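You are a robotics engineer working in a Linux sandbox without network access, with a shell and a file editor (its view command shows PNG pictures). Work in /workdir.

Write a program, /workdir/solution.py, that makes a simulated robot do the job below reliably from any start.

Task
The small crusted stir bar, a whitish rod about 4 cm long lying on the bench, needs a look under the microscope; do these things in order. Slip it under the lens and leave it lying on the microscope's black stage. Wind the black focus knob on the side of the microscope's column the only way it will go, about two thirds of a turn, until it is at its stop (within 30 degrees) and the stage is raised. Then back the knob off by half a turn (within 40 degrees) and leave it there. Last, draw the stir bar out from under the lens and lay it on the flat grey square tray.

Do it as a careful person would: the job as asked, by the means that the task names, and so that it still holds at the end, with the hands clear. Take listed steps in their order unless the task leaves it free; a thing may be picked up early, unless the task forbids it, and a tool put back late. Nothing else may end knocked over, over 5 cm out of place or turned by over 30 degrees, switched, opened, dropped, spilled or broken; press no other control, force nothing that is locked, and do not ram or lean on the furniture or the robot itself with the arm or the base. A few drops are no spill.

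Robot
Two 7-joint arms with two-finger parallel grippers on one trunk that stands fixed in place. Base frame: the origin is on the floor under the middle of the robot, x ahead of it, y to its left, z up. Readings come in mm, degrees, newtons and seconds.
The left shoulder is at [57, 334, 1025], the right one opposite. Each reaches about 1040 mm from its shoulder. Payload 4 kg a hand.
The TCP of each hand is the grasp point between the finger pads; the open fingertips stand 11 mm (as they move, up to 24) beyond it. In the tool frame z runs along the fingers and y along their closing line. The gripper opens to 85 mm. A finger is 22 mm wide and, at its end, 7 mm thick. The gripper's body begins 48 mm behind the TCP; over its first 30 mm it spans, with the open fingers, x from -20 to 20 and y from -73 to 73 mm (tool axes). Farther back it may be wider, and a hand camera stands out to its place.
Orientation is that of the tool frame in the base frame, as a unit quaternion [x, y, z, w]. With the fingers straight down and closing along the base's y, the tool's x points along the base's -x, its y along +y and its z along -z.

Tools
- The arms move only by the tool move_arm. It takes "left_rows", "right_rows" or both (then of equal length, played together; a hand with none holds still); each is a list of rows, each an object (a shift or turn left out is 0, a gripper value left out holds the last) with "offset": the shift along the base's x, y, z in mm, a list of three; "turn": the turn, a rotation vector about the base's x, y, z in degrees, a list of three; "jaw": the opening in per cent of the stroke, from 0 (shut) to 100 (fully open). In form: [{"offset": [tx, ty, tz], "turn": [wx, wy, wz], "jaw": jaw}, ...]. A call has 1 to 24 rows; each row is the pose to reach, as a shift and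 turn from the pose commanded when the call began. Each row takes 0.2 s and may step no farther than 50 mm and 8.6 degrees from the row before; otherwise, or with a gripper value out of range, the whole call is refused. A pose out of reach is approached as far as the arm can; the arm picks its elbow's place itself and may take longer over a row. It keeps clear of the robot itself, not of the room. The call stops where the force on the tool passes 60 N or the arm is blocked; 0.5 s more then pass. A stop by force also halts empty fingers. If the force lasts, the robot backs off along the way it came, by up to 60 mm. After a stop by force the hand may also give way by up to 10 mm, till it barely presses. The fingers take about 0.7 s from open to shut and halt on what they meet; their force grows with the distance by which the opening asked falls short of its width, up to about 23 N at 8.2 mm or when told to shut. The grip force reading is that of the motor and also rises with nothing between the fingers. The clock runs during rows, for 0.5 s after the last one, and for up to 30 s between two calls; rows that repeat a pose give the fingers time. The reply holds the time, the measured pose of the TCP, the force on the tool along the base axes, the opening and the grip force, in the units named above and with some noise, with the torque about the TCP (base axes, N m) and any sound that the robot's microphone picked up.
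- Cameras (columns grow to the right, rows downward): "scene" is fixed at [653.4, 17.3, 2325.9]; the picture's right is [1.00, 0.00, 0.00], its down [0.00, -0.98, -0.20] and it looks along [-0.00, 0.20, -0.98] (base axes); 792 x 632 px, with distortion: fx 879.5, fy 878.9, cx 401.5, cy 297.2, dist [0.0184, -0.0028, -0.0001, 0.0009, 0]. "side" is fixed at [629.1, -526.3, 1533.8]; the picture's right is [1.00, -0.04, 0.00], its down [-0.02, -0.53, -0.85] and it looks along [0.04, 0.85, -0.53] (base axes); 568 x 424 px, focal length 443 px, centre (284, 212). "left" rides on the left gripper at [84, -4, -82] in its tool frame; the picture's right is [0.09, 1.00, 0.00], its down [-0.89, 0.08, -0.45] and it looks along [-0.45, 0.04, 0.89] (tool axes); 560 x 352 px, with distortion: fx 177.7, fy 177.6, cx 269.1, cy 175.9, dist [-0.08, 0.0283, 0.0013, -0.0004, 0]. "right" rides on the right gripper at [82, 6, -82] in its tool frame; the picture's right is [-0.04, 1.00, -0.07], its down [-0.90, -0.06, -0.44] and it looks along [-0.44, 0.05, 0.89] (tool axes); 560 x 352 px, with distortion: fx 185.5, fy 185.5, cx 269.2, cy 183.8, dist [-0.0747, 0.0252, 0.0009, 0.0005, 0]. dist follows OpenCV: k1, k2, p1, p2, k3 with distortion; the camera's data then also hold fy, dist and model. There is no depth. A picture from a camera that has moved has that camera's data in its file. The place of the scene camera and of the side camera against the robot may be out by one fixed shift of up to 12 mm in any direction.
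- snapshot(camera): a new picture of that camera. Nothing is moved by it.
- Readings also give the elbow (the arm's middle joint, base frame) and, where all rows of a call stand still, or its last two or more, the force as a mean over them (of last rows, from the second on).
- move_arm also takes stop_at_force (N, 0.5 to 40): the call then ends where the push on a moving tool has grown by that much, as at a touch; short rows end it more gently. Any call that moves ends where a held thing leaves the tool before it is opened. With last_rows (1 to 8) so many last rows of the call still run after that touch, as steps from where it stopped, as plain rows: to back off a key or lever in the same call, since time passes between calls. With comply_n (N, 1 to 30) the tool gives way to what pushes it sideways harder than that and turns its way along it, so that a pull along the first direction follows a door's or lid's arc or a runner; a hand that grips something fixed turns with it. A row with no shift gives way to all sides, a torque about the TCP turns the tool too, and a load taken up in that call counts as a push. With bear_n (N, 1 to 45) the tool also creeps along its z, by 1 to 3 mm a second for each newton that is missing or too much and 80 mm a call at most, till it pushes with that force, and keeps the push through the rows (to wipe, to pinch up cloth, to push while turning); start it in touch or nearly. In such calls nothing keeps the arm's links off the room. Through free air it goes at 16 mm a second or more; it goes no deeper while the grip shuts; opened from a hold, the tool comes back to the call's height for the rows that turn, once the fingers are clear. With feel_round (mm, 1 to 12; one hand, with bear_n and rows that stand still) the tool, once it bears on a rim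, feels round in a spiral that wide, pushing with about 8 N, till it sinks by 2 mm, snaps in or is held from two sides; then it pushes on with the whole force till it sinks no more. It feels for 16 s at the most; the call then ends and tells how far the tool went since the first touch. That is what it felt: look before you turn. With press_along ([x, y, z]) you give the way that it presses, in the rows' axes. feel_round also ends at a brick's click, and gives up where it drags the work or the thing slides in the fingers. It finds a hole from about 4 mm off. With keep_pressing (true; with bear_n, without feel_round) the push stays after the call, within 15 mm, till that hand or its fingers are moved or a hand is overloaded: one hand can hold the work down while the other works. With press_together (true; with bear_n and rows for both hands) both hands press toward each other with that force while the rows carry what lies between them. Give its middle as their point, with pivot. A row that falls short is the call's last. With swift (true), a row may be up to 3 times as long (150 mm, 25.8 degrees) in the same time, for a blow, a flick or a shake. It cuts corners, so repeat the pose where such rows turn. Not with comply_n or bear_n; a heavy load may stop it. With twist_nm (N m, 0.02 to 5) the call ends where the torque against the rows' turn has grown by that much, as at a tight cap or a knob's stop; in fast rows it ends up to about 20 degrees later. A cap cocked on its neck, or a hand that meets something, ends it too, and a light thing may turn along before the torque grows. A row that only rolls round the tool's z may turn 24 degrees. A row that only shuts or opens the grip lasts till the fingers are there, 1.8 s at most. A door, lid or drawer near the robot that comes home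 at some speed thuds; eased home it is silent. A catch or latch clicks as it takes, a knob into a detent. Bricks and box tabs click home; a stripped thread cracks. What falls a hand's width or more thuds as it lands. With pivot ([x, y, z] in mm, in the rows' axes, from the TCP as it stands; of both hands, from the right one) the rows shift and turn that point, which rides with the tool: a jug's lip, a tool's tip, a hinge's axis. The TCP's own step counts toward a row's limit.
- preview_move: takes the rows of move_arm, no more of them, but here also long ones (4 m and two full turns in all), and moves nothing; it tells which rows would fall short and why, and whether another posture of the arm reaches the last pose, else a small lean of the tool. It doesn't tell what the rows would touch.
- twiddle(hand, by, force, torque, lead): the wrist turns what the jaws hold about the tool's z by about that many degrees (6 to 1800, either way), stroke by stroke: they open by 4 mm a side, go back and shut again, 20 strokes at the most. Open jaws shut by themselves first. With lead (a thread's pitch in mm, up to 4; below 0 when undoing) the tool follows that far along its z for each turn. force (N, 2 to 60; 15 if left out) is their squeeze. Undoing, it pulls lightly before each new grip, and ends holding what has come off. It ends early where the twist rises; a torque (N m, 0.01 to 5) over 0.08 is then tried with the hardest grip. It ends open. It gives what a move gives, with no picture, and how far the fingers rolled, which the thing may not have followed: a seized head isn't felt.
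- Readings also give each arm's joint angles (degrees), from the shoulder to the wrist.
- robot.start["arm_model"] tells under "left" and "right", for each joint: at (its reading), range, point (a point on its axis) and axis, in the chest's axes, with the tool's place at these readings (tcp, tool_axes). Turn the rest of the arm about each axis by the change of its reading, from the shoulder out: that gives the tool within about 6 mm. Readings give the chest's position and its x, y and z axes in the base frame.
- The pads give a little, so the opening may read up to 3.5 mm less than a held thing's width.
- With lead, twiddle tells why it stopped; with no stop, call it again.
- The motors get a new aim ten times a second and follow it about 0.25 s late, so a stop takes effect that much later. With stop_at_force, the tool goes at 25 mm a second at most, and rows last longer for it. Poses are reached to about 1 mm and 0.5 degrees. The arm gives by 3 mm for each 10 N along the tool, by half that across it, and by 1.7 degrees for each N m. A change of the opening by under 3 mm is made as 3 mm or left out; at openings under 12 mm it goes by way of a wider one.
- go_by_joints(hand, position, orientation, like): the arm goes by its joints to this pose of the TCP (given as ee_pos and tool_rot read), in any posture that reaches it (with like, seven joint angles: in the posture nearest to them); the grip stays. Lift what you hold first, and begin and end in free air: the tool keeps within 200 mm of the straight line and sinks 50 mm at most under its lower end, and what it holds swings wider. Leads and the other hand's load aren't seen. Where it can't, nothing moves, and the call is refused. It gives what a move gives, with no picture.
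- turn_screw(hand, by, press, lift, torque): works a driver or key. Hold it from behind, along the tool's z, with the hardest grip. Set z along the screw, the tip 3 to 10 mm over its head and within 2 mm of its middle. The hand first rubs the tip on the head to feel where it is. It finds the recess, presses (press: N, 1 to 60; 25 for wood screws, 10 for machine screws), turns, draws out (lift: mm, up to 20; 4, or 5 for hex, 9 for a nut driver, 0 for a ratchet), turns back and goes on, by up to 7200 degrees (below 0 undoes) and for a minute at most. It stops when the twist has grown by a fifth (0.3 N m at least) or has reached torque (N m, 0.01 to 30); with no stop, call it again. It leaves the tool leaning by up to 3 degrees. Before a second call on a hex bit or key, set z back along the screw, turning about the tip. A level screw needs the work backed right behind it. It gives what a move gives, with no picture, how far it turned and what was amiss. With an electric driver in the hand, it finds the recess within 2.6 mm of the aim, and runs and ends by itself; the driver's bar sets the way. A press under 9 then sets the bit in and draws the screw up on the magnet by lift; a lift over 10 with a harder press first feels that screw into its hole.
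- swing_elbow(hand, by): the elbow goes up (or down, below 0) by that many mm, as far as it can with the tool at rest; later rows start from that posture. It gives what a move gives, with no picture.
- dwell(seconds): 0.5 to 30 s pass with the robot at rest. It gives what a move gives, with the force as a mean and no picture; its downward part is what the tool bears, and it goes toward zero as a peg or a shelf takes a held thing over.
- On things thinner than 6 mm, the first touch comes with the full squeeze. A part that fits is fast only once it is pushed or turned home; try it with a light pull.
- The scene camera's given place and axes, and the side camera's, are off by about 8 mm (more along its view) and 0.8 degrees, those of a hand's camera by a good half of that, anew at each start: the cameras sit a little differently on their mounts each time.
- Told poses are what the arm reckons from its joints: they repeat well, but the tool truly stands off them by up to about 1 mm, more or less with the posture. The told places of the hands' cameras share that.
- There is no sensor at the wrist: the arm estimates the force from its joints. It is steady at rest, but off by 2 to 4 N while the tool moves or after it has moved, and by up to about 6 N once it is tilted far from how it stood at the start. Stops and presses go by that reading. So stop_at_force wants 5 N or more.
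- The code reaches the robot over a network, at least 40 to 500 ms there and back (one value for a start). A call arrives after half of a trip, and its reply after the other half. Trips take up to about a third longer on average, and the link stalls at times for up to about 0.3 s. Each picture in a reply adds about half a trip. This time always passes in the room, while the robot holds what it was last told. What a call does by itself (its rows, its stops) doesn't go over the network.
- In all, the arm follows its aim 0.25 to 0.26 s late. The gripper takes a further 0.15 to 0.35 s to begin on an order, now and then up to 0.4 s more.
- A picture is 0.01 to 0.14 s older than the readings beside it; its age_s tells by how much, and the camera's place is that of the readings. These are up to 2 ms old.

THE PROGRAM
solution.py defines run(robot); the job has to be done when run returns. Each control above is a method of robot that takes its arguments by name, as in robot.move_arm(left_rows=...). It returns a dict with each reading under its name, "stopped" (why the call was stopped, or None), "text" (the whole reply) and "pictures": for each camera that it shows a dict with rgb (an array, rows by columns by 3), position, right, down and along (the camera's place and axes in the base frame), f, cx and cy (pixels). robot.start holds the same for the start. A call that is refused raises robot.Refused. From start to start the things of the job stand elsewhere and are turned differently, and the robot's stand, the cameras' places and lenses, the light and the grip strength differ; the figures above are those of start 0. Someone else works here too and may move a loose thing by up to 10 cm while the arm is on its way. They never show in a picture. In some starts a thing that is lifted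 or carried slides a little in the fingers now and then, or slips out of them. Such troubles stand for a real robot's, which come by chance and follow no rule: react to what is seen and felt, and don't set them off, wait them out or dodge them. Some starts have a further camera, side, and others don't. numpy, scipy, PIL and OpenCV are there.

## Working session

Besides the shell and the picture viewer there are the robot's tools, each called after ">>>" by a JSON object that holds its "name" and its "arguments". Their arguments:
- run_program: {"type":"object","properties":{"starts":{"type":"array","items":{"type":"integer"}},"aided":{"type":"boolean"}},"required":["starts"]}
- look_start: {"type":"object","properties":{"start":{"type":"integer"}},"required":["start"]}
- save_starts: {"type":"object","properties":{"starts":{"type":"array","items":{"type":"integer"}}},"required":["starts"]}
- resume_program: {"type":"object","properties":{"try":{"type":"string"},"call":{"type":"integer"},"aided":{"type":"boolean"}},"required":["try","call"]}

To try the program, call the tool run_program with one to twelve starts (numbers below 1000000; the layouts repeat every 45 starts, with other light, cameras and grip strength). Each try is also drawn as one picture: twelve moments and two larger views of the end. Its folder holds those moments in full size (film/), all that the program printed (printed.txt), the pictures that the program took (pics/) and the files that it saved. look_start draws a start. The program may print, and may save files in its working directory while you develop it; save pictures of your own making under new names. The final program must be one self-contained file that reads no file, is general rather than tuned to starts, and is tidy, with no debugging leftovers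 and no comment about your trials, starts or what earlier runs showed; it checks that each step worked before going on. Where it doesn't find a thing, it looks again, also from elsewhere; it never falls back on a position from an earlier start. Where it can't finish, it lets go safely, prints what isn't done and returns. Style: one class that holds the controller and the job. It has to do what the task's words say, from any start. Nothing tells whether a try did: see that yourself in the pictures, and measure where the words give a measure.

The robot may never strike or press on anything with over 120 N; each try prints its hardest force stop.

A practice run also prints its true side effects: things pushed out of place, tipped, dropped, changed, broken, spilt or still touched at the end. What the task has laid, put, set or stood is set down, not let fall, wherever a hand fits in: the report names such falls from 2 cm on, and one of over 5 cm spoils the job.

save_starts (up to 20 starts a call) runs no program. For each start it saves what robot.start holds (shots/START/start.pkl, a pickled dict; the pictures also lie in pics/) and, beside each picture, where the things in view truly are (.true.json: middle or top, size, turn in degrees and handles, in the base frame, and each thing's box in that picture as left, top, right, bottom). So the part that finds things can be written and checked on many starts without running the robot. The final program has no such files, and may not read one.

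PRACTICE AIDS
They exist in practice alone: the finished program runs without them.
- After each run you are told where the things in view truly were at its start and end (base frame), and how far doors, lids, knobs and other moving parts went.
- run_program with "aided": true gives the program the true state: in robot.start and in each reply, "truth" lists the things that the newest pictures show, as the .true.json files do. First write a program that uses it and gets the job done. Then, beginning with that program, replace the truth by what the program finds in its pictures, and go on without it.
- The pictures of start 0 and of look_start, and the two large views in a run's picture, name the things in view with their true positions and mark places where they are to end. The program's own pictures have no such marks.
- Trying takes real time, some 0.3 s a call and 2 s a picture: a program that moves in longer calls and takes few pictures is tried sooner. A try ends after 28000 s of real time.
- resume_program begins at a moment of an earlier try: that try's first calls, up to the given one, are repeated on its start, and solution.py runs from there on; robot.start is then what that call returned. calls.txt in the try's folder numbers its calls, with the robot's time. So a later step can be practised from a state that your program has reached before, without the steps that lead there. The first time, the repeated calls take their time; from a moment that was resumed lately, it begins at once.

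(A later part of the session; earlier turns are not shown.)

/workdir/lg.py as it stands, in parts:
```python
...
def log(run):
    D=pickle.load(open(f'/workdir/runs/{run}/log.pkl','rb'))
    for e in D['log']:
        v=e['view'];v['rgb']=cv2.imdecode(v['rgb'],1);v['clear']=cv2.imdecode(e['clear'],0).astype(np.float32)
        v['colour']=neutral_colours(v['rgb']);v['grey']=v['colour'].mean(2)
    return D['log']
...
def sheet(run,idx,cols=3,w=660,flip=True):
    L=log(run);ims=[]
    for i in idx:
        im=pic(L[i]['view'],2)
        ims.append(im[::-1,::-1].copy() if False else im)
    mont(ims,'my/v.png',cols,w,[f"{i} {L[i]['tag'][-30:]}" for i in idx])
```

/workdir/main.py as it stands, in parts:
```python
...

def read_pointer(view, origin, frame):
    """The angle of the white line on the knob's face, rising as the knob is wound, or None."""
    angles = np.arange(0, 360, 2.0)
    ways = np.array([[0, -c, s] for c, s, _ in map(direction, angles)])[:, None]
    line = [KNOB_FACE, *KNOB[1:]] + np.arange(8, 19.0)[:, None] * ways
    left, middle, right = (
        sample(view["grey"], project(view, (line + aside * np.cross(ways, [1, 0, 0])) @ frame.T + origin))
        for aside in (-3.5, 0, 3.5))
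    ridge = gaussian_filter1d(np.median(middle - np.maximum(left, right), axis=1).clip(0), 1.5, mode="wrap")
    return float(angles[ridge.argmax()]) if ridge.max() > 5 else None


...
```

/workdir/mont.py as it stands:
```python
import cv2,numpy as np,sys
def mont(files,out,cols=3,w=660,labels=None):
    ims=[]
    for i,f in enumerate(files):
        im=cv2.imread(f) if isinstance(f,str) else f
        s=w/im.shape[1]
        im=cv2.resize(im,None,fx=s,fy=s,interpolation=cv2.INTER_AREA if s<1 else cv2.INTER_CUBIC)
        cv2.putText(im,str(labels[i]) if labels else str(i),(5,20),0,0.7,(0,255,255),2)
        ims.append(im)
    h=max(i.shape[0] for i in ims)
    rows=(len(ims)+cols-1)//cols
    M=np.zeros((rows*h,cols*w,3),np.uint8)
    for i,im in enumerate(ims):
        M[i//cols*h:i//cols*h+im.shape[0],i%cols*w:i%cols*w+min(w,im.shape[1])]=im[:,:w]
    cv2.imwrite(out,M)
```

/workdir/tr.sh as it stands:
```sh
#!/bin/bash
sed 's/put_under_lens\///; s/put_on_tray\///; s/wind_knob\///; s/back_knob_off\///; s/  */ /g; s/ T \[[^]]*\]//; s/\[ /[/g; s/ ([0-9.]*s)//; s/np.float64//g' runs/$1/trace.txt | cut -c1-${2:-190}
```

>>> {"name": "run_program", "arguments": {"starts": [137,140,143,148,149,157,162,163,165,173]}}

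```text
start 137: the program ran to its end; ended at 613 s after 301 calls; force stops 0; side effects: none; picture: runs/013_start137/film.png
truly, at the start (base frame, mm): crusted stir bar middle [727.0, 202.0, 852.0], turned 62.0 degrees; microscope stage top [914.0, -54.0, 978.0], turned -116.0 degrees; microscope focus knob middle [984.0, -147.0, 998.0], turned to -0.0 degrees (shut 0.0, open 240.0); slide tray top [647.0, -60.0, 852.0], turned -14.0 degrees; purple lens cloth middle [576.0, -256.0, 851.0], its own corners [[521.0, -323.0, 853.0], [639.0, -309.0, 851.0], [630.0, -191.0, 853.0], [513.0, -205.0, 851.0]], 100% lying open; electroporation cuvette middle [642.0, -411.0, 872.0], turned -118.0 degrees; slide tray middle [647.0, -60.0, 851.0], turned -14.0 degrees
truly, at the end (base frame, mm): crusted stir bar middle [639.0, -62.0, 856.0], turned 145.0 degrees; microscope stage top [914.0, -54.0, 979.0], turned -116.0 degrees; microscope focus knob middle [984.0, -147.0, 998.0], turned to 54.4 degrees (shut 0.0, open 240.0); slide tray top [647.0, -60.0, 852.0], turned -14.0 degrees
truly, parts that move: microscope focus knob turns from 0 (shut) to 240 (open) degrees: -0 at the start, -0 to 240 on the way, 54.4 at the end; electroporator voltage dial turns from 0 (shut) to 240 (open) degrees: 0 at the start, 0 to 0 on the way, 0 at the end; electroporator pulse key slides from 0 (shut) to 2 (open) mm: -0 at the start, -0 to -0 on the way, -0 at the end; microscope capture key slides from 0 (shut) to 2 (open) mm: -0 at the start, -0 to -0 on the way, -0 at the end; microscope power switch turns from -10 (shut) to 10 (open) degrees: -10 at the start, -10 to -10 on the way, -10 at the end; microscope stage carriage slides from 0 (shut) to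 4 (open) mm: -0 at the start, -0 to 4 on the way, 0.9 at the end; colony counter power switch turns from -10 (shut) to 10 (open) degrees: -10 at the start, -10 to -10 on the way, -10 at the end; colony counter magnifier turns from 0 (shut) to 100 (open) degrees: 0 at the start, 0 to 0 on the way, 0 at the end
Trying again: the stir bar slipped out of the fingers.
Trying again: the left arm was held up.
Trying again: the stir bar slipped out of the fingers.
Done: lay the stir bar on the tray

start 140: the program ran to its end; ended at 421 s after 230 calls; force stops 0; side effects: none; picture: runs/013_start140/film.png
truly, at the start (base frame, mm): crusted stir bar middle [747.0, 236.0, 853.0], turned 159.0 degrees; microscope stage top [873.0, 6.0, 979.0], turned -118.0 degrees; microscope focus knob middle [940.0, -88.0, 999.0], turned to -0.0 degrees (shut 0.0, open 240.0); slide tray top [602.0, 7.0, 853.0], turned 2.0 degrees; purple lens cloth middle [529.0, -183.0, 852.0], its own corners [[471.0, -249.0, 854.0], [589.0, -238.0, 852.0], [585.0, -120.0, 853.0], [467.0, -131.0, 852.0]], 100% lying open; electroporation cuvette middle [599.0, -387.0, 873.0], turned -138.0 degrees; slide tray middle [602.0, 7.0, 852.0], turned 2.0 degrees
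truly, at the end (base frame, mm): crusted stir bar middle [600.0, 5.0, 857.0], turned 129.0 degrees; microscope stage top [873.0, 6.0, 980.0], turned -118.0 degrees; microscope focus knob middle [940.0, -88.0, 999.0], turned to 61.3 degrees (shut 0.0, open 240.0); slide tray top [602.0, 7.0, 853.0], turned 2.0 degrees
truly, parts that move: microscope focus knob turns from 0 (shut) to 240 (open) degrees: -0 at the start, -0 to 240 on the way, 61.3 at the end; electroporator voltage dial turns from 0 (shut) to 240 (open) degrees: 0 at the start, 0 to 0 on the way, 0 at the end; electroporator pulse key slides from 0 (shut) to 2 (open) mm: -0 at the start, -0 to -0 on the way, -0 at the end; electroporator power switch turns from -10 (shut) to 10 (open) degrees: -10 at the start, -10 to -10 on the way, -10 at the end; microscope capture key slides from 0 (shut) to 2 (open) mm: -0 at the start, -0 to -0 on the way, -0 at the end; microscope power switch turns from -10 (shut) to 10 (open) degrees: -10 at the start, -10 to -10 on the way, -10 at the end; microscope stage carriage slides from 0 (shut) to 4 (open) mm: -0 at the start, -0 to 4 on the way, 1 at the end; colony counter power switch turns from -10 (shut) to 10 (open) degrees: -10 at the start, -10 to -10 on the way, -10 at the end
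Done: lay the stir bar on the tray

start 143: the program ran to its end; ended at 472 s after 258 calls; force stops 0; side effects: none; picture: runs/013_start143/film.png
truly, at the start (base frame, mm): crusted stir bar middle [484.0, 316.0, 848.0], turned 34.0 degrees; microscope stage top [867.0, 132.0, 974.0], turned -108.0 degrees; microscope focus knob middle [949.0, 50.0, 994.0], turned to -0.0 degrees (shut 0.0, open 240.0); slide tray top [617.0, 87.0, 848.0], turned 10.0 degrees; purple lens cloth middle [561.0, -115.0, 847.0], its own corners [[516.0, -189.0, 849.0], [630.0, -158.0, 847.0], [605.0, -43.0, 849.0], [491.0, -74.0, 847.0]], 100% lying open; electroporation cuvette middle [550.0, -303.0, 868.0], turned -37.0 degrees; slide tray middle [617.0, 87.0, 847.0], turned 10.0 degrees
truly, at the end (base frame, mm): crusted stir bar middle [616.0, 87.0, 852.0], turned -48.0 degrees; microscope stage top [867.0, 132.0, 975.0], turned -108.0 degrees; microscope focus knob middle [949.0, 50.0, 994.0], turned to 52.3 degrees (shut 0.0, open 240.0); slide tray top [617.0, 87.0, 848.0], turned 10.0 degrees
truly, parts that move: microscope focus knob turns from 0 (shut) to 240 (open) degrees: -0 at the start, -0 to 240 on the way, 52.3 at the end; colony counter power switch turns from -10 (shut) to 10 (open) degrees: -10 at the start, -10 to -10 on the way, -10 at the end; electroporator voltage dial turns from 0 (shut) to 240 (open) degrees: 0 at the start, 0 to 0 on the way, 0 at the end; electroporator pulse key slides from 0 (shut) to 2 (open) mm: -0 at the start, -0 to -0 on the way, -0 at the end; electroporator power switch turns from -10 (shut) to 10 (open) degrees: -10 at the start, -10 to -10 on the way, -10 at the end; microscope capture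 key slides from 0 (shut) to 2 (open) mm: -0 at the start, -0 to -0 on the way, -0 at the end; microscope power switch turns from -10 (shut) to 10 (open) degrees: -10 at the start, -10 to -10 on the way, -10 at the end; microscope stage carriage slides from 0 (shut) to 4 (open) mm: -0 at the start, -0 to 4 on the way, 0.9 at the end
Done: lay the stir bar on the tray

start 148: the program ran to its end; ended at 432 s after 234 calls; force stops 0; side effects: none; picture: runs/013_start148/film.png
truly, at the start (base frame, mm): crusted stir bar middle [573.0, -145.0, 864.0], turned 78.0 degrees; microscope stage top [674.0, -589.0, 990.0], turned -160.0 degrees; microscope focus knob middle [659.0, -704.0, 1010.0], turned to -0.0 degrees (shut 0.0, open 240.0); slide tray top [503.0, -414.0, 864.0], turned -59.0 degrees; purple lens cloth middle [292.0, -496.0, 863.0], its own corners [[205.0, -505.0, 865.0], [300.0, -577.0, 863.0], [376.0, -487.0, 865.0], [282.0, -415.0, 863.0]], 100% lying open; microscope power switch middle [571.0, -513.0, 896.0], turned to -10.0 degrees (shut -10.0, open 10.0); slide tray middle [503.0, -414.0, 863.0], turned -59.0 degrees; microscope stage carriage middle [679.0, -602.0, 979.0], slid to -0.0 (shut 0.0, open 4.0); microscope middle [677.0, -599.0, 1090.0], turned -160.0 degrees; agar plate middle [728.0, -128.0, 868.0], turned -152.0 degrees; microscope capture key middle [703.0, -467.0, 895.0], slid to -0.0 (shut 0.0, open 2.0); electroporation cuvette middle [134.0, -662.0, 884.0], turned 166.0 degrees
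truly, at the end (base frame, mm): crusted stir bar middle [503.0, -415.0, 868.0], turned -61.0 degrees; microscope stage top [674.0, -589.0, 991.0], turned -160.0 degrees; microscope focus knob middle [659.0, -704.0, 1010.0], turned to 63.8 degrees (shut 0.0, open 240.0); slide tray top [503.0, -414.0, 864.0], turned -59.0 degrees; electroporation cuvette middle [134.0, -662.0, 884.0], turned 166.0 degrees; electroporator voltage dial middle [118.0, -803.0, 919.0], turned to 0.0 degrees (shut 0.0, open 240.0); purple lens cloth middle [292.0, -496.0, 863.0], its own corners [[205.0, -505.0, 865.0], [300.0, -577.0, 863.0], [376.0, -487.0, 865.0], [282.0, -415.0, 863.0]], 100% lying open; electroporator pulse key middle [65.0, -857.0, 905.0], slid to -0.0 (shut 0.0, open 2.0); electroporator lid middle [172.0, -955.0, 964.0], turned to -0.0 degrees (shut 0.0, open 92.0); electroporator middle [135.0, -913.0, 897.0], turned -138.0 degrees; electroporator power switch middle [20.0, -896.0, 906.0], turned to -10.0 degrees (shut -10.0, open 10.0)
truly, parts that move: microscope focus knob turns from 0 (shut) to 240 (open) degrees: -0 at the start, -0 to 240 on the way, 63.8 at the end; microscope power switch turns from -10 (shut) to 10 (open) degrees: -10 at the start, -10 to -10 on the way, -10 at the end; microscope stage carriage slides from 0 (shut) to 4 (open) mm: -0 at the start, -0 to 4 on the way, 1.1 at the end; microscope capture key slides from 0 (shut) to 2 (open) mm: -0 at the start, -0 to -0 on the way, -0 at the end; electroporator voltage dial turns from 0 (shut) to 240 (open) degrees: 0 at the start, 0 to 0 on the way, 0 at the end; electroporator lid turns from 0 (shut) to 92 (open) degrees: -0 at the start, -0 to -0 on the way, -0 at the end; electroporator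 pulse key slides from 0 (shut) to 2 (open) mm: -0 at the start, -0 to -0 on the way, -0 at the end; electroporator power switch turns from -10 (shut) to 10 (open) degrees: -10 at the start, -10 to -10 on the way, -10 at the end
Done: lay the stir bar on the tray

start 149: the program ran to its end; ended at 522 s after 292 calls; force stops 0; side effects: none; picture: runs/013_start149/film.png
truly, at the start (base frame, mm): crusted stir bar middle [644.0, 403.0, 862.0], turned -8.0 degrees; microscope stage top [958.0, 79.0, 988.0], turned -114.0 degrees; microscope focus knob middle [1031.0, -11.0, 1008.0], turned to -0.0 degrees (shut 0.0, open 240.0); slide tray top [652.0, 126.0, 862.0], turned -13.0 degrees; purple lens cloth middle [627.0, -132.0, 861.0], its own corners [[574.0, -202.0, 864.0], [691.0, -183.0, 861.0], [679.0, -66.0, 863.0], [562.0, -84.0, 861.0]], 100% lying open; slide tray middle [652.0, 126.0, 861.0], turned -13.0 degrees
truly, at the end (base frame, mm): crusted stir bar middle [653.0, 127.0, 866.0], turned -39.0 degrees; microscope stage top [958.0, 79.0, 989.0], turned -114.0 degrees; microscope focus knob middle [1031.0, -11.0, 1008.0], turned to 59.9 degrees (shut 0.0, open 240.0); slide tray top [652.0, 126.0, 862.0], turned -13.0 degrees
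truly, parts that move: microscope focus knob turns from 0 (shut) to 240 (open) degrees: -0 at the start, -0 to 239.9 on the way, 59.9 at the end; electroporator voltage dial turns from 0 (shut) to 240 (open) degrees: 0 at the start, 0 to 0 on the way, 0 at the end; electroporator pulse key slides from 0 (shut) to 2 (open) mm: -0 at the start, -0 to -0 on the way, -0 at the end; colony counter power switch turns from -10 (shut) to 10 (open) degrees: -10 at the start, -10 to -10 on the way, -10 at the end; microscope capture key slides from 0 (shut) to 2 (open) mm: -0 at the start, -0 to -0 on the way, -0 at the end; microscope power switch turns from -10 (shut) to 10 (open) degrees: -10 at the start, -10 to -10 on the way, -10 at the end; colony counter magnifier turns from 0 (shut) to 100 (open) degrees: 0 at the start, 0 to 0 on the way, 0 at the end; microscope stage carriage slides from 0 (shut) to 4 (open) mm: -0 at the start, -0 to 4 on the way, 1 at the end
Trying again: the stir bar isn't where it was.
Trying again: the stir bar slipped out of the fingers.
Trying again: the stir bar slipped out of the fingers.
Done: lay the stir bar on the tray

start 157: the program ran to its end; ended at 573 s after 249 calls; force stops 0; side effects: none; picture: runs/013_start157/film.png
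truly, at the start (base frame, mm): crusted stir bar middle [591.0, 274.0, 848.0], turned 105.0 degrees; microscope stage top [879.0, -37.0, 974.0], turned -112.0 degrees; microscope focus knob middle [956.0, -123.0, 994.0], turned to -0.0 degrees (shut 0.0, open 240.0); slide tray top [533.0, -49.0, 848.0], turned -7.0 degrees; slide tray middle [533.0, -49.0, 847.0], turned -7.0 degrees; purple lens cloth middle [557.0, -262.0, 847.0], its own corners [[507.0, -334.0, 849.0], [623.0, -310.0, 847.0], [606.0, -193.0, 849.0], [490.0, -217.0, 847.0]], 100% lying open; agar plate middle [567.0, 354.0, 852.0], turned -99.0 degrees
truly, at the end (base frame, mm): crusted stir bar middle [535.0, -48.0, 852.0], turned -64.0 degrees; microscope stage top [879.0, -37.0, 975.0], turned -112.0 degrees; microscope focus knob middle [956.0, -123.0, 994.0], turned to 62.7 degrees (shut 0.0, open 240.0); slide tray top [533.0, -49.0, 848.0], turned -7.0 degrees
truly, parts that move: microscope focus knob turns from 0 (shut) to 240 (open) degrees: -0 at the start, -0 to 238.5 on the way, 62.7 at the end; electroporator voltage dial turns from 0 (shut) to 240 (open) degrees: 0 at the start, 0 to 0 on the way, 0 at the end; colony counter power switch turns from -10 (shut) to 10 (open) degrees: -10 at the start, -10 to -10 on the way, -10 at the end; microscope power switch turns from -10 (shut) to 10 (open) degrees: -10 at the start, -10 to -10 on the way, -10 at the end; microscope capture key slides from 0 (shut) to 2 (open) mm: -0 at the start, -0 to -0 on the way, -0 at the end; microscope stage carriage slides from 0 (shut) to 4 (open) mm: -0 at the start, -0 to 4 on the way, 1 at the end; colony counter magnifier turns from 0 (shut) to 100 (open) degrees: 0 at the start, 0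 to 0 on the way, 0 at the end; colony counter zero key slides from 0 (shut) to 2 (open) mm: -0 at the start, -0 to -0 on the way, -0 at the end
Done: lay the stir bar on the tray

start 162: the program ran to its end; ended at 647 s after 382 calls; force stops 0; side effects: none; picture: runs/013_start162/film.png
truly, at the start (base frame, mm): crusted stir bar middle [473.0, 153.0, 860.0], turned -104.0 degrees; microscope stage top [898.0, -4.0, 986.0], turned -110.0 degrees; microscope focus knob middle [977.0, -89.0, 1006.0], turned to -0.0 degrees (shut 0.0, open 240.0); slide tray top [618.0, -24.0, 860.0], turned 5.0 degrees; slide tray middle [618.0, -24.0, 859.0], turned 5.0 degrees; agar plate middle [667.0, 373.0, 864.0], turned -129.0 degrees; purple lens cloth middle [583.0, -240.0, 859.0], its own corners [[536.0, -313.0, 862.0], [651.0, -286.0, 859.0], [630.0, -170.0, 861.0], [515.0, -197.0, 859.0]], 100% lying open
truly, at the end (base frame, mm): crusted stir bar middle [616.0, -27.0, 864.0], turned -33.0 degrees; microscope stage top [898.0, -4.0, 988.0], turned -110.0 degrees; microscope focus knob middle [977.0, -89.0, 1006.0], turned to 118.6 degrees (shut 0.0, open 240.0); slide tray top [618.0, -24.0, 860.0], turned 5.0 degrees
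truly, parts that move: microscope focus knob turns from 0 (shut) to 240 (open) degrees: -0 at the start, -0 to 169.8 on the way, 118.6 at the end; colony counter power switch turns from -10 (shut) to 10 (open) degrees: -10 at the start, -10 to -10 on the way, -10 at the end; electroporator voltage dial turns from 0 (shut) to 240 (open) degrees: 0 at the start, 0 to 0 on the way, 0 at the end; microscope power switch turns from -10 (shut) to 10 (open) degrees: -10 at the start, -10 to -10 on the way, -10 at the end; microscope capture key slides from 0 (shut) to 2 (open) mm: -0 at the start, -0 to -0 on the way, -0 at the end; microscope stage carriage slides from 0 (shut) to 4 (open) mm: -0 at the start, -0 to 2.8 on the way, 2 at the end; first microscope bench cabinet top drawer slides from 0 (shut) to 430 (open) mm: 0 at the start, 0 to 0 on the way, 0 at the end; electroporator lid turns from 0 (shut) to 92 (open) degrees: -0 at the start, -0 to -0 on the way, -0 at the end
Done: lay the stir bar on the tray

start 163: the program ran to its end; ended at 520 s after 233 calls; force stops 0; side effects: none; picture: runs/013_start163/film.png
truly, at the start (base frame, mm): crusted stir bar middle [695.0, 71.0, 846.0], turned -2.0 degrees; microscope stage top [889.0, 59.0, 972.0], turned -115.0 degrees; microscope focus knob middle [960.0, -32.0, 992.0], turned to -0.0 degrees (shut 0.0, open 240.0); slide tray top [522.0, 58.0, 846.0], turned 0.0 degrees; slide tray middle [522.0, 58.0, 845.0], turned 0.0 degrees; agar plate middle [520.0, 390.0, 850.0], turned -81.0 degrees; agar plate middle [671.0, 367.0, 881.0], turned 22.0 degrees; purple lens cloth middle [555.0, -148.0, 845.0], its own corners [[501.0, -216.0, 848.0], [618.0, -200.0, 845.0], [608.0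, -82.0, 847.0], [490.0, -99.0, 845.0]], 100% lying open; agar plate middle [670.0, 364.0, 865.0], turned -15.0 degrees; agar plate middle [671.0, 367.0, 850.0], turned -52.0 degrees; electroporation cuvette middle [550.0, -396.0, 867.0], turned -88.0 degrees
truly, at the end (base frame, mm): crusted stir bar middle [524.0, 57.0, 850.0], turned -70.0 degrees; microscope stage top [889.0, 59.0, 973.0], turned -115.0 degrees; microscope focus knob middle [960.0, -32.0, 992.0], turned to 61.9 degrees (shut 0.0, open 240.0); slide tray top [522.0, 58.0, 846.0], turned 0.0 degrees
truly, parts that move: microscope focus knob turns from 0 (shut) to 240 (open) degrees: -0 at the start, -0 to 238.9 on the way, 61.9 at the end; electroporator voltage dial turns from 0 (shut) to 240 (open) degrees: 0 at the start, 0 to 0 on the way, 0 at the end; electroporator pulse key slides from 0 (shut) to 2 (open) mm: -0 at the start, -0 to -0 on the way, -0 at the end; electroporator power switch turns from -10 (shut) to 10 (open) degrees: -10 at the start, -10 to -10 on the way, -10 at the end; microscope capture key slides from 0 (shut) to 2 (open) mm: -0 at the start, -0 to -0 on the way, -0 at the end; colony counter power switch turns from -10 (shut) to 10 (open) degrees: -10 at the start, -10 to -10 on the way, -10 at the end; microscope power switch turns from -10 (shut) to 10 (open) degrees: -10 at the start, -10 to -10 on the way, -10 at the end; microscope stage carriage slides from 0 (shut) to 4 (open) mm: -0 at the start, -0 to 4 on the way, 1 at the end
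Done: lay the stir bar on the tray

start 165: the program ran to its end; ended at 417 s after 232 calls; force stops 0; side effects: none; picture: runs/013_start165/film.png
truly, at the start (base frame, mm): crusted stir bar middle [766.0, 322.0, 849.0], turned 108.0 degrees; microscope stage top [898.0, 53.0, 975.0], turned -113.0 degrees; microscope focus knob middle [973.0, -35.0, 995.0], turned to -0.0 degrees (shut 0.0, open 240.0); slide tray top [586.0, 127.0, 849.0], turned 8.0 degrees; purple lens cloth middle [572.0, -166.0, 848.0], its own corners [[521.0, -237.0, 851.0], [637.0, -216.0, 848.0], [622.0, -99.0, 850.0], [506.0, -120.0, 848.0]], 100% lying open; electroporation cuvette middle [553.0, -378.0, 870.0], turned -40.0 degrees; slide tray middle [586.0, 127.0, 848.0], turned 8.0 degrees
truly, at the end (base frame, mm): crusted stir bar middle [919.0, 3.0, 981.0], turned 66.0 degrees; microscope stage top [898.0, 53.0, 976.0], turned -113.0 degrees; microscope focus knob middle [973.0, -35.0, 995.0], turned to 63.2 degrees (shut 0.0, open 240.0); slide tray top [586.0, 127.0, 849.0], turned 8.0 degrees
truly, parts that move: microscope focus knob turns from 0 (shut) to 240 (open) degrees: -0 at the start, -0 to 240 on the way, 63.2 at the end; electroporator voltage dial turns from 0 (shut) to 240 (open) degrees: 0 at the start, 0 to 0 on the way, 0 at the end; electroporator pulse key slides from 0 (shut) to 2 (open) mm: -0 at the start, -0 to -0 on the way, -0 at the end; electroporator power switch turns from -10 (shut) to 10 (open) degrees: -10 at the start, -10 to -10 on the way, -10 at the end; colony counter power switch turns from -10 (shut) to 10 (open) degrees: -10 at the start, -10 to -10 on the way, -10 at the end; microscope capture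 key slides from 0 (shut) to 2 (open) mm: -0 at the start, -0 to -0 on the way, -0 at the end; microscope power switch turns from -10 (shut) to 10 (open) degrees: -10 at the start, -10 to -10 on the way, -10 at the end; microscope stage carriage slides from 0 (shut) to 4 (open) mm: -0 at the start, -0 to 4 on the way, 1.1 at the end
Trying again: the stir bar isn't where it was.
Trying again: there is no way to take hold of the stir bar.
Trying again: there is no way to take hold of the stir bar.
Trying again: there is no way to take hold of the stir bar.
Trying again: there is no way to take hold of the stir bar.
Trying again: there is no way to take hold of the stir bar.
Trying again: there is no way to take hold of the stir bar.
Trying again: there is no way to take hold of the stir bar.
Trying again: there is no way to take hold of the stir bar.
Trying again: there is no way to take hold of the stir bar.
Trying again: there is no way to take hold of the stir bar.
Trying again: there is no way to take hold of the stir bar.
Giving up: too many setbacks. Not done: lay the stir bar on the tray.

start 173: the program ran to its end; ended at 505 s after 252 calls; force stops 0; side effects: none; picture: runs/013_start173/film.png
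truly, at the start (base frame, mm): crusted stir bar middle [496.0, 181.0, 848.0], turned 179.0 degrees; microscope stage top [886.0, 42.0, 974.0], turned -115.0 degrees; microscope focus knob middle [957.0, -48.0, 994.0], turned to -0.0 degrees (shut 0.0, open 240.0); slide tray top [576.0, 81.0, 848.0], turned -6.0 degrees; purple lens cloth middle [552.0, -165.0, 847.0], its own corners [[498.0, -234.0, 849.0], [615.0, -217.0, 847.0], [604.0, -99.0, 849.0], [487.0, -116.0, 847.0]], 100% lying open; slide tray middle [576.0, 81.0, 847.0], turned -6.0 degrees; electroporation cuvette middle [558.0, -411.0, 868.0], turned -52.0 degrees; agar plate middle [589.0, 426.0, 852.0], turned -108.0 degrees; microscope power switch middle [759.0, 22.0, 880.0], turned to -10.0 degrees (shut -10.0, open 10.0)
truly, at the end (base frame, mm): crusted stir bar middle [571.0, 81.0, 852.0], turned 119.0 degrees; microscope stage top [886.0, 43.0, 975.0], turned -115.0 degrees; microscope focus knob middle [957.0, -48.0, 994.0], turned to 63.5 degrees (shut 0.0, open 240.0); slide tray top [576.0, 81.0, 848.0], turned -6.0 degrees
truly, parts that move: microscope focus knob turns from 0 (shut) to 240 (open) degrees: -0 at the start, -0 to 238.9 on the way, 63.5 at the end; microscope power switch turns from -10 (shut) to 10 (open) degrees: -10 at the start, -10 to -10 on the way, -10 at the end; electroporator voltage dial turns from 0 (shut) to 240 (open) degrees: 0 at the start, 0 to 0 on the way, 0 at the end; electroporator pulse key slides from 0 (shut) to 2 (open) mm: -0 at the start, -0 to -0 on the way, -0 at the end; electroporator power switch turns from -10 (shut) to 10 (open) degrees: -10 at the start, -10 to -10 on the way, -10 at the end; microscope capture key slides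 from 0 (shut) to 2 (open) mm: -0 at the start, -0 to -0 on the way, -0 at the end; colony counter power switch turns from -10 (shut) to 10 (open) degrees: -10 at the start, -10 to -10 on the way, -10 at the end; microscope stage carriage slides from 0 (shut) to 4 (open) mm: -0 at the start, -0 to 4 on the way, 1.1 at the end
Done: lay the stir bar on the tray
```

```bash
cd /workdir; ./tr.sh 013_start162 | grep -E "read_pointer|stroke asked|plan_str|##" | tr '\n' ';' | sed 's/read_pointer //g; s/, None//g; s/stroke asked/\n/g' | tr '\n' '|' | cut -c1-2000; echo;  grep -E "fit_micro" runs/013_start162/trace.txt | sed 's/  */ /g' | sed -n 3,14p | cut -c1-130; grep -E " r .*stroke" runs/013_start162/trace.txt | sed 's/  */ /g; s/wind_knob\///' | sed -n 1,12p | cut -c1-200; echo;  ./tr.sh 013_start137 260 | grep -B5 -A3 "held up"
```

```text
## Done: find the microscope;## Done: lay the stir bar under the lens; plan_strokes (19, [-16, 24]); (334.0); (18.0); | 234 wound 44 stalls 0; (18.0); (62.0); | 190 wound 88 stalls 0; (60.0); (102.0); | 146 wound 128 stalls 0; (94.0); (132.0); | 106 wound 158 stalls 0; (96.0); (136.0); | 76 wound 162 stalls 0; (98.0); (138.0); | 72 wound 164 stalls 0; (94.0); (136.0); | 70 wound 162 stalls 0; (94.0); (136.0); | 72 wound 162 stalls 0; (88.0); (132.0); | 72 wound 158 stalls 0; (82.0); (128.0); | 76 wound 154 stalls 0; (80.0); (124.0); | 80 wound 150 stalls 0; (80.0); (120.0); | 84 wound 146 stalls 0; (68.0); (116.0); | 88 wound 142 stalls 0; (64.0); (114.0); | 92 wound 140 stalls 0; (60.0); (126.0); | 94 wound 152 stalls 0; (46.0); (92.0); | 82 wound 192 stalls 0; (52.0); (100.0); | 42 wound 232 stalls 0; (72.0); (92.0); | 14 wound 245 stalls 0; (70.0); (92.0); | 14 wound 259 stalls 0; (76.0); (94.0); | 14 wound 273 stalls 0; (78.0); (96.0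); | 14 wound 287 stalls 0; (78.0); (96.0); | 14 wound 301 stalls 0;## Done: wind the focus knob to its stop; (118.0); (52.0); | -180 wound 261 stalls 0; (96.0); (56.0); | -140 wound 221 stalls 0; (98.0); (64.0); | -100 wound 181 stalls 0; (106.0); (68.0); | -60 wound 94 stalls 0; (72.0); (106.0); | 27 wound 132 stalls 0; (104.0); (96.0); | -11 wound 122 stalls 0;## Done: back the knob off by half a turn;## Done: lay the stir bar on the tray;

 fit_microscope 1 [ 826.4 420.5 1051.8 -151. ] share 0.22 mount [0. 0. 0. 0. 0. 0.] (0.1s)
 fit_microscope 1 [ 897.6 -3.5 986.2 -109.9] share 0.90 mount [0. 0. 0. 0. 0. 0.] (0.0s)
 fit_microscope 1 [ 897.6 -3.5 986.2 -109.9] share 0.90 mount [0. 0. 0. 0. 0. 0.] (0.0s)
 fit_microscope 1 [ 897.6 -3.5 986.2 -109.9] share 0.90 mount [0. 0. 0. 0. 0. 0.] (0.0s)
 fit_microscope 4 [ 896.4 -4.9 985.3 -110. ] share 0.92 mount [ 3.9 1.5 0.6 0. -0.4 0.1] (0.3s)
 fit_microscope 1 [ 896.4 -4.9 985.3 -110. ] share 0.96 mount [-2.3 9.1 4.5 1.6 0.2 -0.1] (0.1s)
 fit_microscope 1 [ 896.4 -4.9 985.3 -110. ] share 0.88 mount [ 2.7 3.1 -0.6 -0.2 0.1 0.1] (0.1s)
 fit_microscope 1 [ 896.4 -4.8 985.8 -109.9] share 0.75 mount [ 3.9 1.5 0.6 0. -0.4 0.1] (0.0s)
 fit_microscope 1 [ 900.6 -4.6 982.9 -110.5] share 0.92 mount [0. 0. 0. 0. 0. 0.] (0.1s)
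 fit_microscope 1 [ 900.6 -4.6 982.9 -110.5] share 0.92 mount [0. 0. 0. 0. 0. 0.] (0.1s)
 fit_microscope 1 [ 900.6 -4.6 982.9 -110.5] share 0.92 mount [0. 0. 0. 0. 0. 0.] (0.1s)
 fit_microscope 4 [ 897.4 -6.6 986.4 -110.4] share 0.95 mount [ 3. 2.9 -3.5 0.4 -0.1 -0.1] (0.3s)
 251.0 r stroke [ 969. -112.7 1007.1] F [ 0.6 -6.4 2. ] T [-0.42, 0.44, 0.8] w 62.4 q [ -2 83 -3 25 -106 57 41] ez 1074 
 254.1 r stroke/set_jaws [ 968.8 -112.6 1007.4] F [ 1.5 -5.7 3.8] T [-0.29, 0.4, 0.88] w 46.4 q [ -2 83 -3 25 -106 57 41] ez 1074 
 257.6 r stroke [ 968.6 -112.8 1007.9] F [-3. -3.3 5.7] T [-0.16, 0.4, 0.32] w 46.0 q [ -2 79 4 22 -93 55 -14] ez 1107 
 259.6 r stroke/set_jaws [ 968.5 -112.8 1007.7] F [-2.4 -3.6 1.7] T [-0.21, 0.35, 0.15] w 62.8 q [ -2 78 3 23 -93 54 -13] ez 1110 
 263.0 r stroke [ 970.1 -112.8 1005.2] F [ 1.2 -4.1 1.6] T [-0.3, 0.49, 0.51] w 62.4 q [ -3 83 -6 25 -103 56 41] ez 1074 
 265.9 r stroke/set_jaws [ 969.1 -113.3 1007.8] F [-1.7 -6.1 2.9] T [-0.18, 0.47, 0.59] w 46.4 q [ -3 83 -6 25 -103 56 41] ez 1075 
 269.5 r stroke [ 969. -113.5 1007.9] F [-2.3 -4.7 7.3] T [-0.26, 0.66, 0.53] w 46.0 q [ -2 79 2 21 -90 54 -16] ez 1103 
 271.5 r stroke/set_jaws [ 968.9 -113.6 1007.5] F [ 1.2 -3.2 1.8] T [-0.19, 0.52, 0.43] w 61.6 q [ -2 79 2 21 -90 54 -15] ez 1103 
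 275.0 r stroke [ 969.4 -112.4 1002. ] F [ 0.8 -6. 1.9] T [-0.34, 0.56, 0.88] w 61.6 q [ -4 83 -9 26 -102 55 43] ez 1075 
 277.9 r stroke/set_jaws [ 969. -113.9 1007.5] F [-2.1 -7.7 5.7] T [-0.25, 0.51, 0.84] w 45.6 q [ -4 83 -9 26 -102 55 42] ez 1078 
 281.4 r stroke [ 969. -113.8 1007.7] F [-3.8 -6.6 7. ] T [-0.06, 0.58, 0.7] w 45.6 q [ -2 79 -1 23 -88 53 -14] ez 1108 
 283.2 r stroke/set_jaws [ 968.9 -113.9 1007.7] F [ 1.5 -4.1 2.4] T [-0.05, 0.55, 0.61] w 62.4 q [ -2 78 -1 23 -88 53 -14] ez 1108 

 117.3 l pick/withdraw/move [716.3 182.7 982.4] F [-2.1 -1.7 -3.3] w 8.4 q [35 59 -3 52 -116 -88 66] ez 1241 
 choose_heading -24.20739807279015
 118.9 l carry/travel/go [716. 183.2 1070.7] F [0.2 -0.6 -3.6] w 0.0 q [35 51 -4 53 -116 -88 66] ez 1291 dq 1 
## Trying again: the stir bar slipped out of the fingers.
 119.7 l find_bar/inspect/travel/go [716. 182.9 1070.2] F [0.2 -0.7 -3.6] w 0.0 q [35 51 -4 53 -116 -88 66] ez 1290 dq 43 stopped (left hand): the held thing left the tool; the commanded pose is now the measured one
## Trying again: the left arm was held up.
 122.9 l find_bar/inspect/travel/go [857. 101.1 1248.9] F [-1.6 -0.4 -2.2] w 0.0 q [29 40 -2 65 -76 -45 42] ez 1344 dq 0 
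 126.0 l find_bar/inspect/travel/go [797.4 -1.8 1209.8] F [-1.5 -1.6 -3.2] w 0.0 q [23 30 -2 78 -34 -2 16] ez 1389 dq 1 
 129.1 l find_bar/inspect/travel/go [627.9 160.2 1046.4] F [-0.8 -2.3 -2.8] w 0.0 q [18 20 0 90 4 40 -8] ez 1420 dq 0 
```

```bash
cd /workdir && grep -E " r .*stroke" runs/013_start162/trace.txt | sed 's/  */ /g; s/wind_knob\///; s/stroke//' | sed -n 13,24p | cut -c1-200; grep -E " r .*stroke" runs/013_start162/trace.txt | sed 's/  */ /g; s/wind_knob\///; s/stroke//' | sed -n 57,64p | cut -c1-200;  grep -n "look.*read_knob" runs/013_start162/trace.txt | sed -n 5,10p; python3 -c "
from lg import *
L=log('013_start162'); i=[k for k,e in enumerate(L) if 'read_knob' in e['tag']]
sheet('013_start162',[i[0],i[5],i[6],i[8]],2,800)"
```

```text
 286.6 r  [ 970. -111.3 1000.7] F [ 1.6 -5. 1.6] T [-0.31, 0.59, 0.68] w 62.4 q [ -4 83 -12 26 -99 54 42] ez 1074 
 289.5 r /set_jaws [ 969.3 -113.1 1007.4] F [-2.7 -6.3 5.8] T [-0.21, 0.43, 0.58] w 46.4 q [ -4 83 -12 26 -99 54 42] ez 1077 
 293.1 r  [ 969.1 -113.1 1007.6] F [-4.6 -7.3 6.2] T [0.21, 0.28, 0.58] w 46.4 q [ -2 79 -3 22 -86 53 -15] ez 1106 
 294.7 r /set_jaws [ 969.1 -113.2 1007.5] F [ 1.2 -4.2 0.6] T [-0.11, 0.37, 0.64] w 62.0 q [ -3 79 -3 22 -86 53 -15] ez 1108 
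 298.2 r  [ 968.8 -110.1 998.5] F [ 1.9 -3.5 2.9] T [-0.21, 0.49, 0.88] w 62.4 q [ -4 84 -14 26 -97 53 43] ez 1072 
 301.1 r /set_jaws [ 968.2 -113.1 1007.2] F [-5.2 -5.5 11.2] T [-0.23, 0.51, 0.63] w 46.4 q [ -4 84 -14 26 -96 54 42] ez 1074 
 304.6 r  [ 968.5 -112.9 1008.1] F [-9. -9.2 10. ] T [0.48, 0.34, 0.71] w 46.0 q [ -3 79 -5 22 -84 53 -15] ez 1105 
 306.6 r /set_jaws [ 968.4 -113. 1007.8] F [ 2.3 -3.4 2.7] T [-0.16, 0.65, 0.69] w 62.8 q [ -3 79 -5 22 -84 53 -14] ez 1105 
 310.0 r  [ 969.9 -110.2 997.8] F [ 1.3 -6.3 5.2] T [-0.36, 0.55, 0.94] w 63.6 q [ -5 84 -17 26 -95 52 44] ez 1072 
 312.8 r /set_jaws [ 968.3 -113.2 1007.1] F [-10.5 -10.6 8.3] T [0.05, 0.26, 0.74] w 46.4 q [ -5 83 -17 27 -95 53 44] ez 1075 
 316.4 r  [ 968.5 -113.1 1008.2] F [-12.3 -10.2 11.4] T [0.41, 0.26, 0.38] w 46.0 q [ -3 79 -7 23 -82 52 -14] ez 1107 
 318.4 r /set_jaws [ 968.5 -113.2 1007.8] F [ 0.4 -4.5 2.6] T [-0.2, 0.63, 0.54] w 61.6 q [ -3 79 -7 23 -82 52 -14] ez 1107 
 420.3 r  [ 968.6 -109.1 995.3] F [ -3.9 -13.9 15.4] T [0.38, 0.32, 1.28] w 66.4 q [ -8 86 -39 29 -76 45 45] ez 1059 
 423.3 r /set_jaws [ 965.7 -112. 1005.9] F [-18.8 -17.1 22.7] T [0.38, 0.3, 0.94] w 45.2 q [ -9 85 -39 28 -75 47 45] ez 1062 
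 426.9 r  [ 966.7 -112. 1008.8] F [-20.5 -15.9 22.1] T [0.61, 0.11, 0.54] w 45.6 q [ -6 80 -24 23 -66 48 -16] ez 1102 
 428.8 r /set_jaws [ 973.5 -110.7 995.5] F [ 6. -11.3 13.9] T [0.2, 0.39, 0.39] w 66.0 q [ -5 81 -22 21 -65 47 -18] ez 1096 
 432.1 r  [ 964.1 -107.4 995.1] F [-1.2 -9.4 6. ] T [0.0, 0.44, 0.99] w 63.6 q [ -9 85 -38 28 -73 47 44] ez 1061 
 435.3 r /set_jaws [ 961.5 -109. 1005. ] F [-13.6 -13.6 12.9] T [-0.11, 0.33, 0.75] w 45.2 q [ -9 85 -38 28 -73 48 43] ez 1065 
 438.9 r  [ 962.2 -109.1 1011.4] F [-16. -11.2 12.2] T [0.49, 0.05, 0.33] w 45.2 q [ -6 80 -24 22 -64 50 -16] ez 1102 
 440.9 r /set_jaws [ 962.8 -110.7 1011.6] F [ 1.5 -5.2 0.6] T [0.02, 0.33, 0.37] w 61.6 q [ -6 80 -24 22 -64 50 -16] ez 1103 
153:  look 27 right wind_knob/stroke/read_knob
158:  look 28 right wind_knob/stroke/read_knob
162:  look 29 right wind_knob/stroke/read_knob
167:  look 30 right wind_knob/stroke/read_knob
171:  look 31 right wind_knob/stroke/read_knob
176:  look 32 right wind_knob/stroke/read_knob
```

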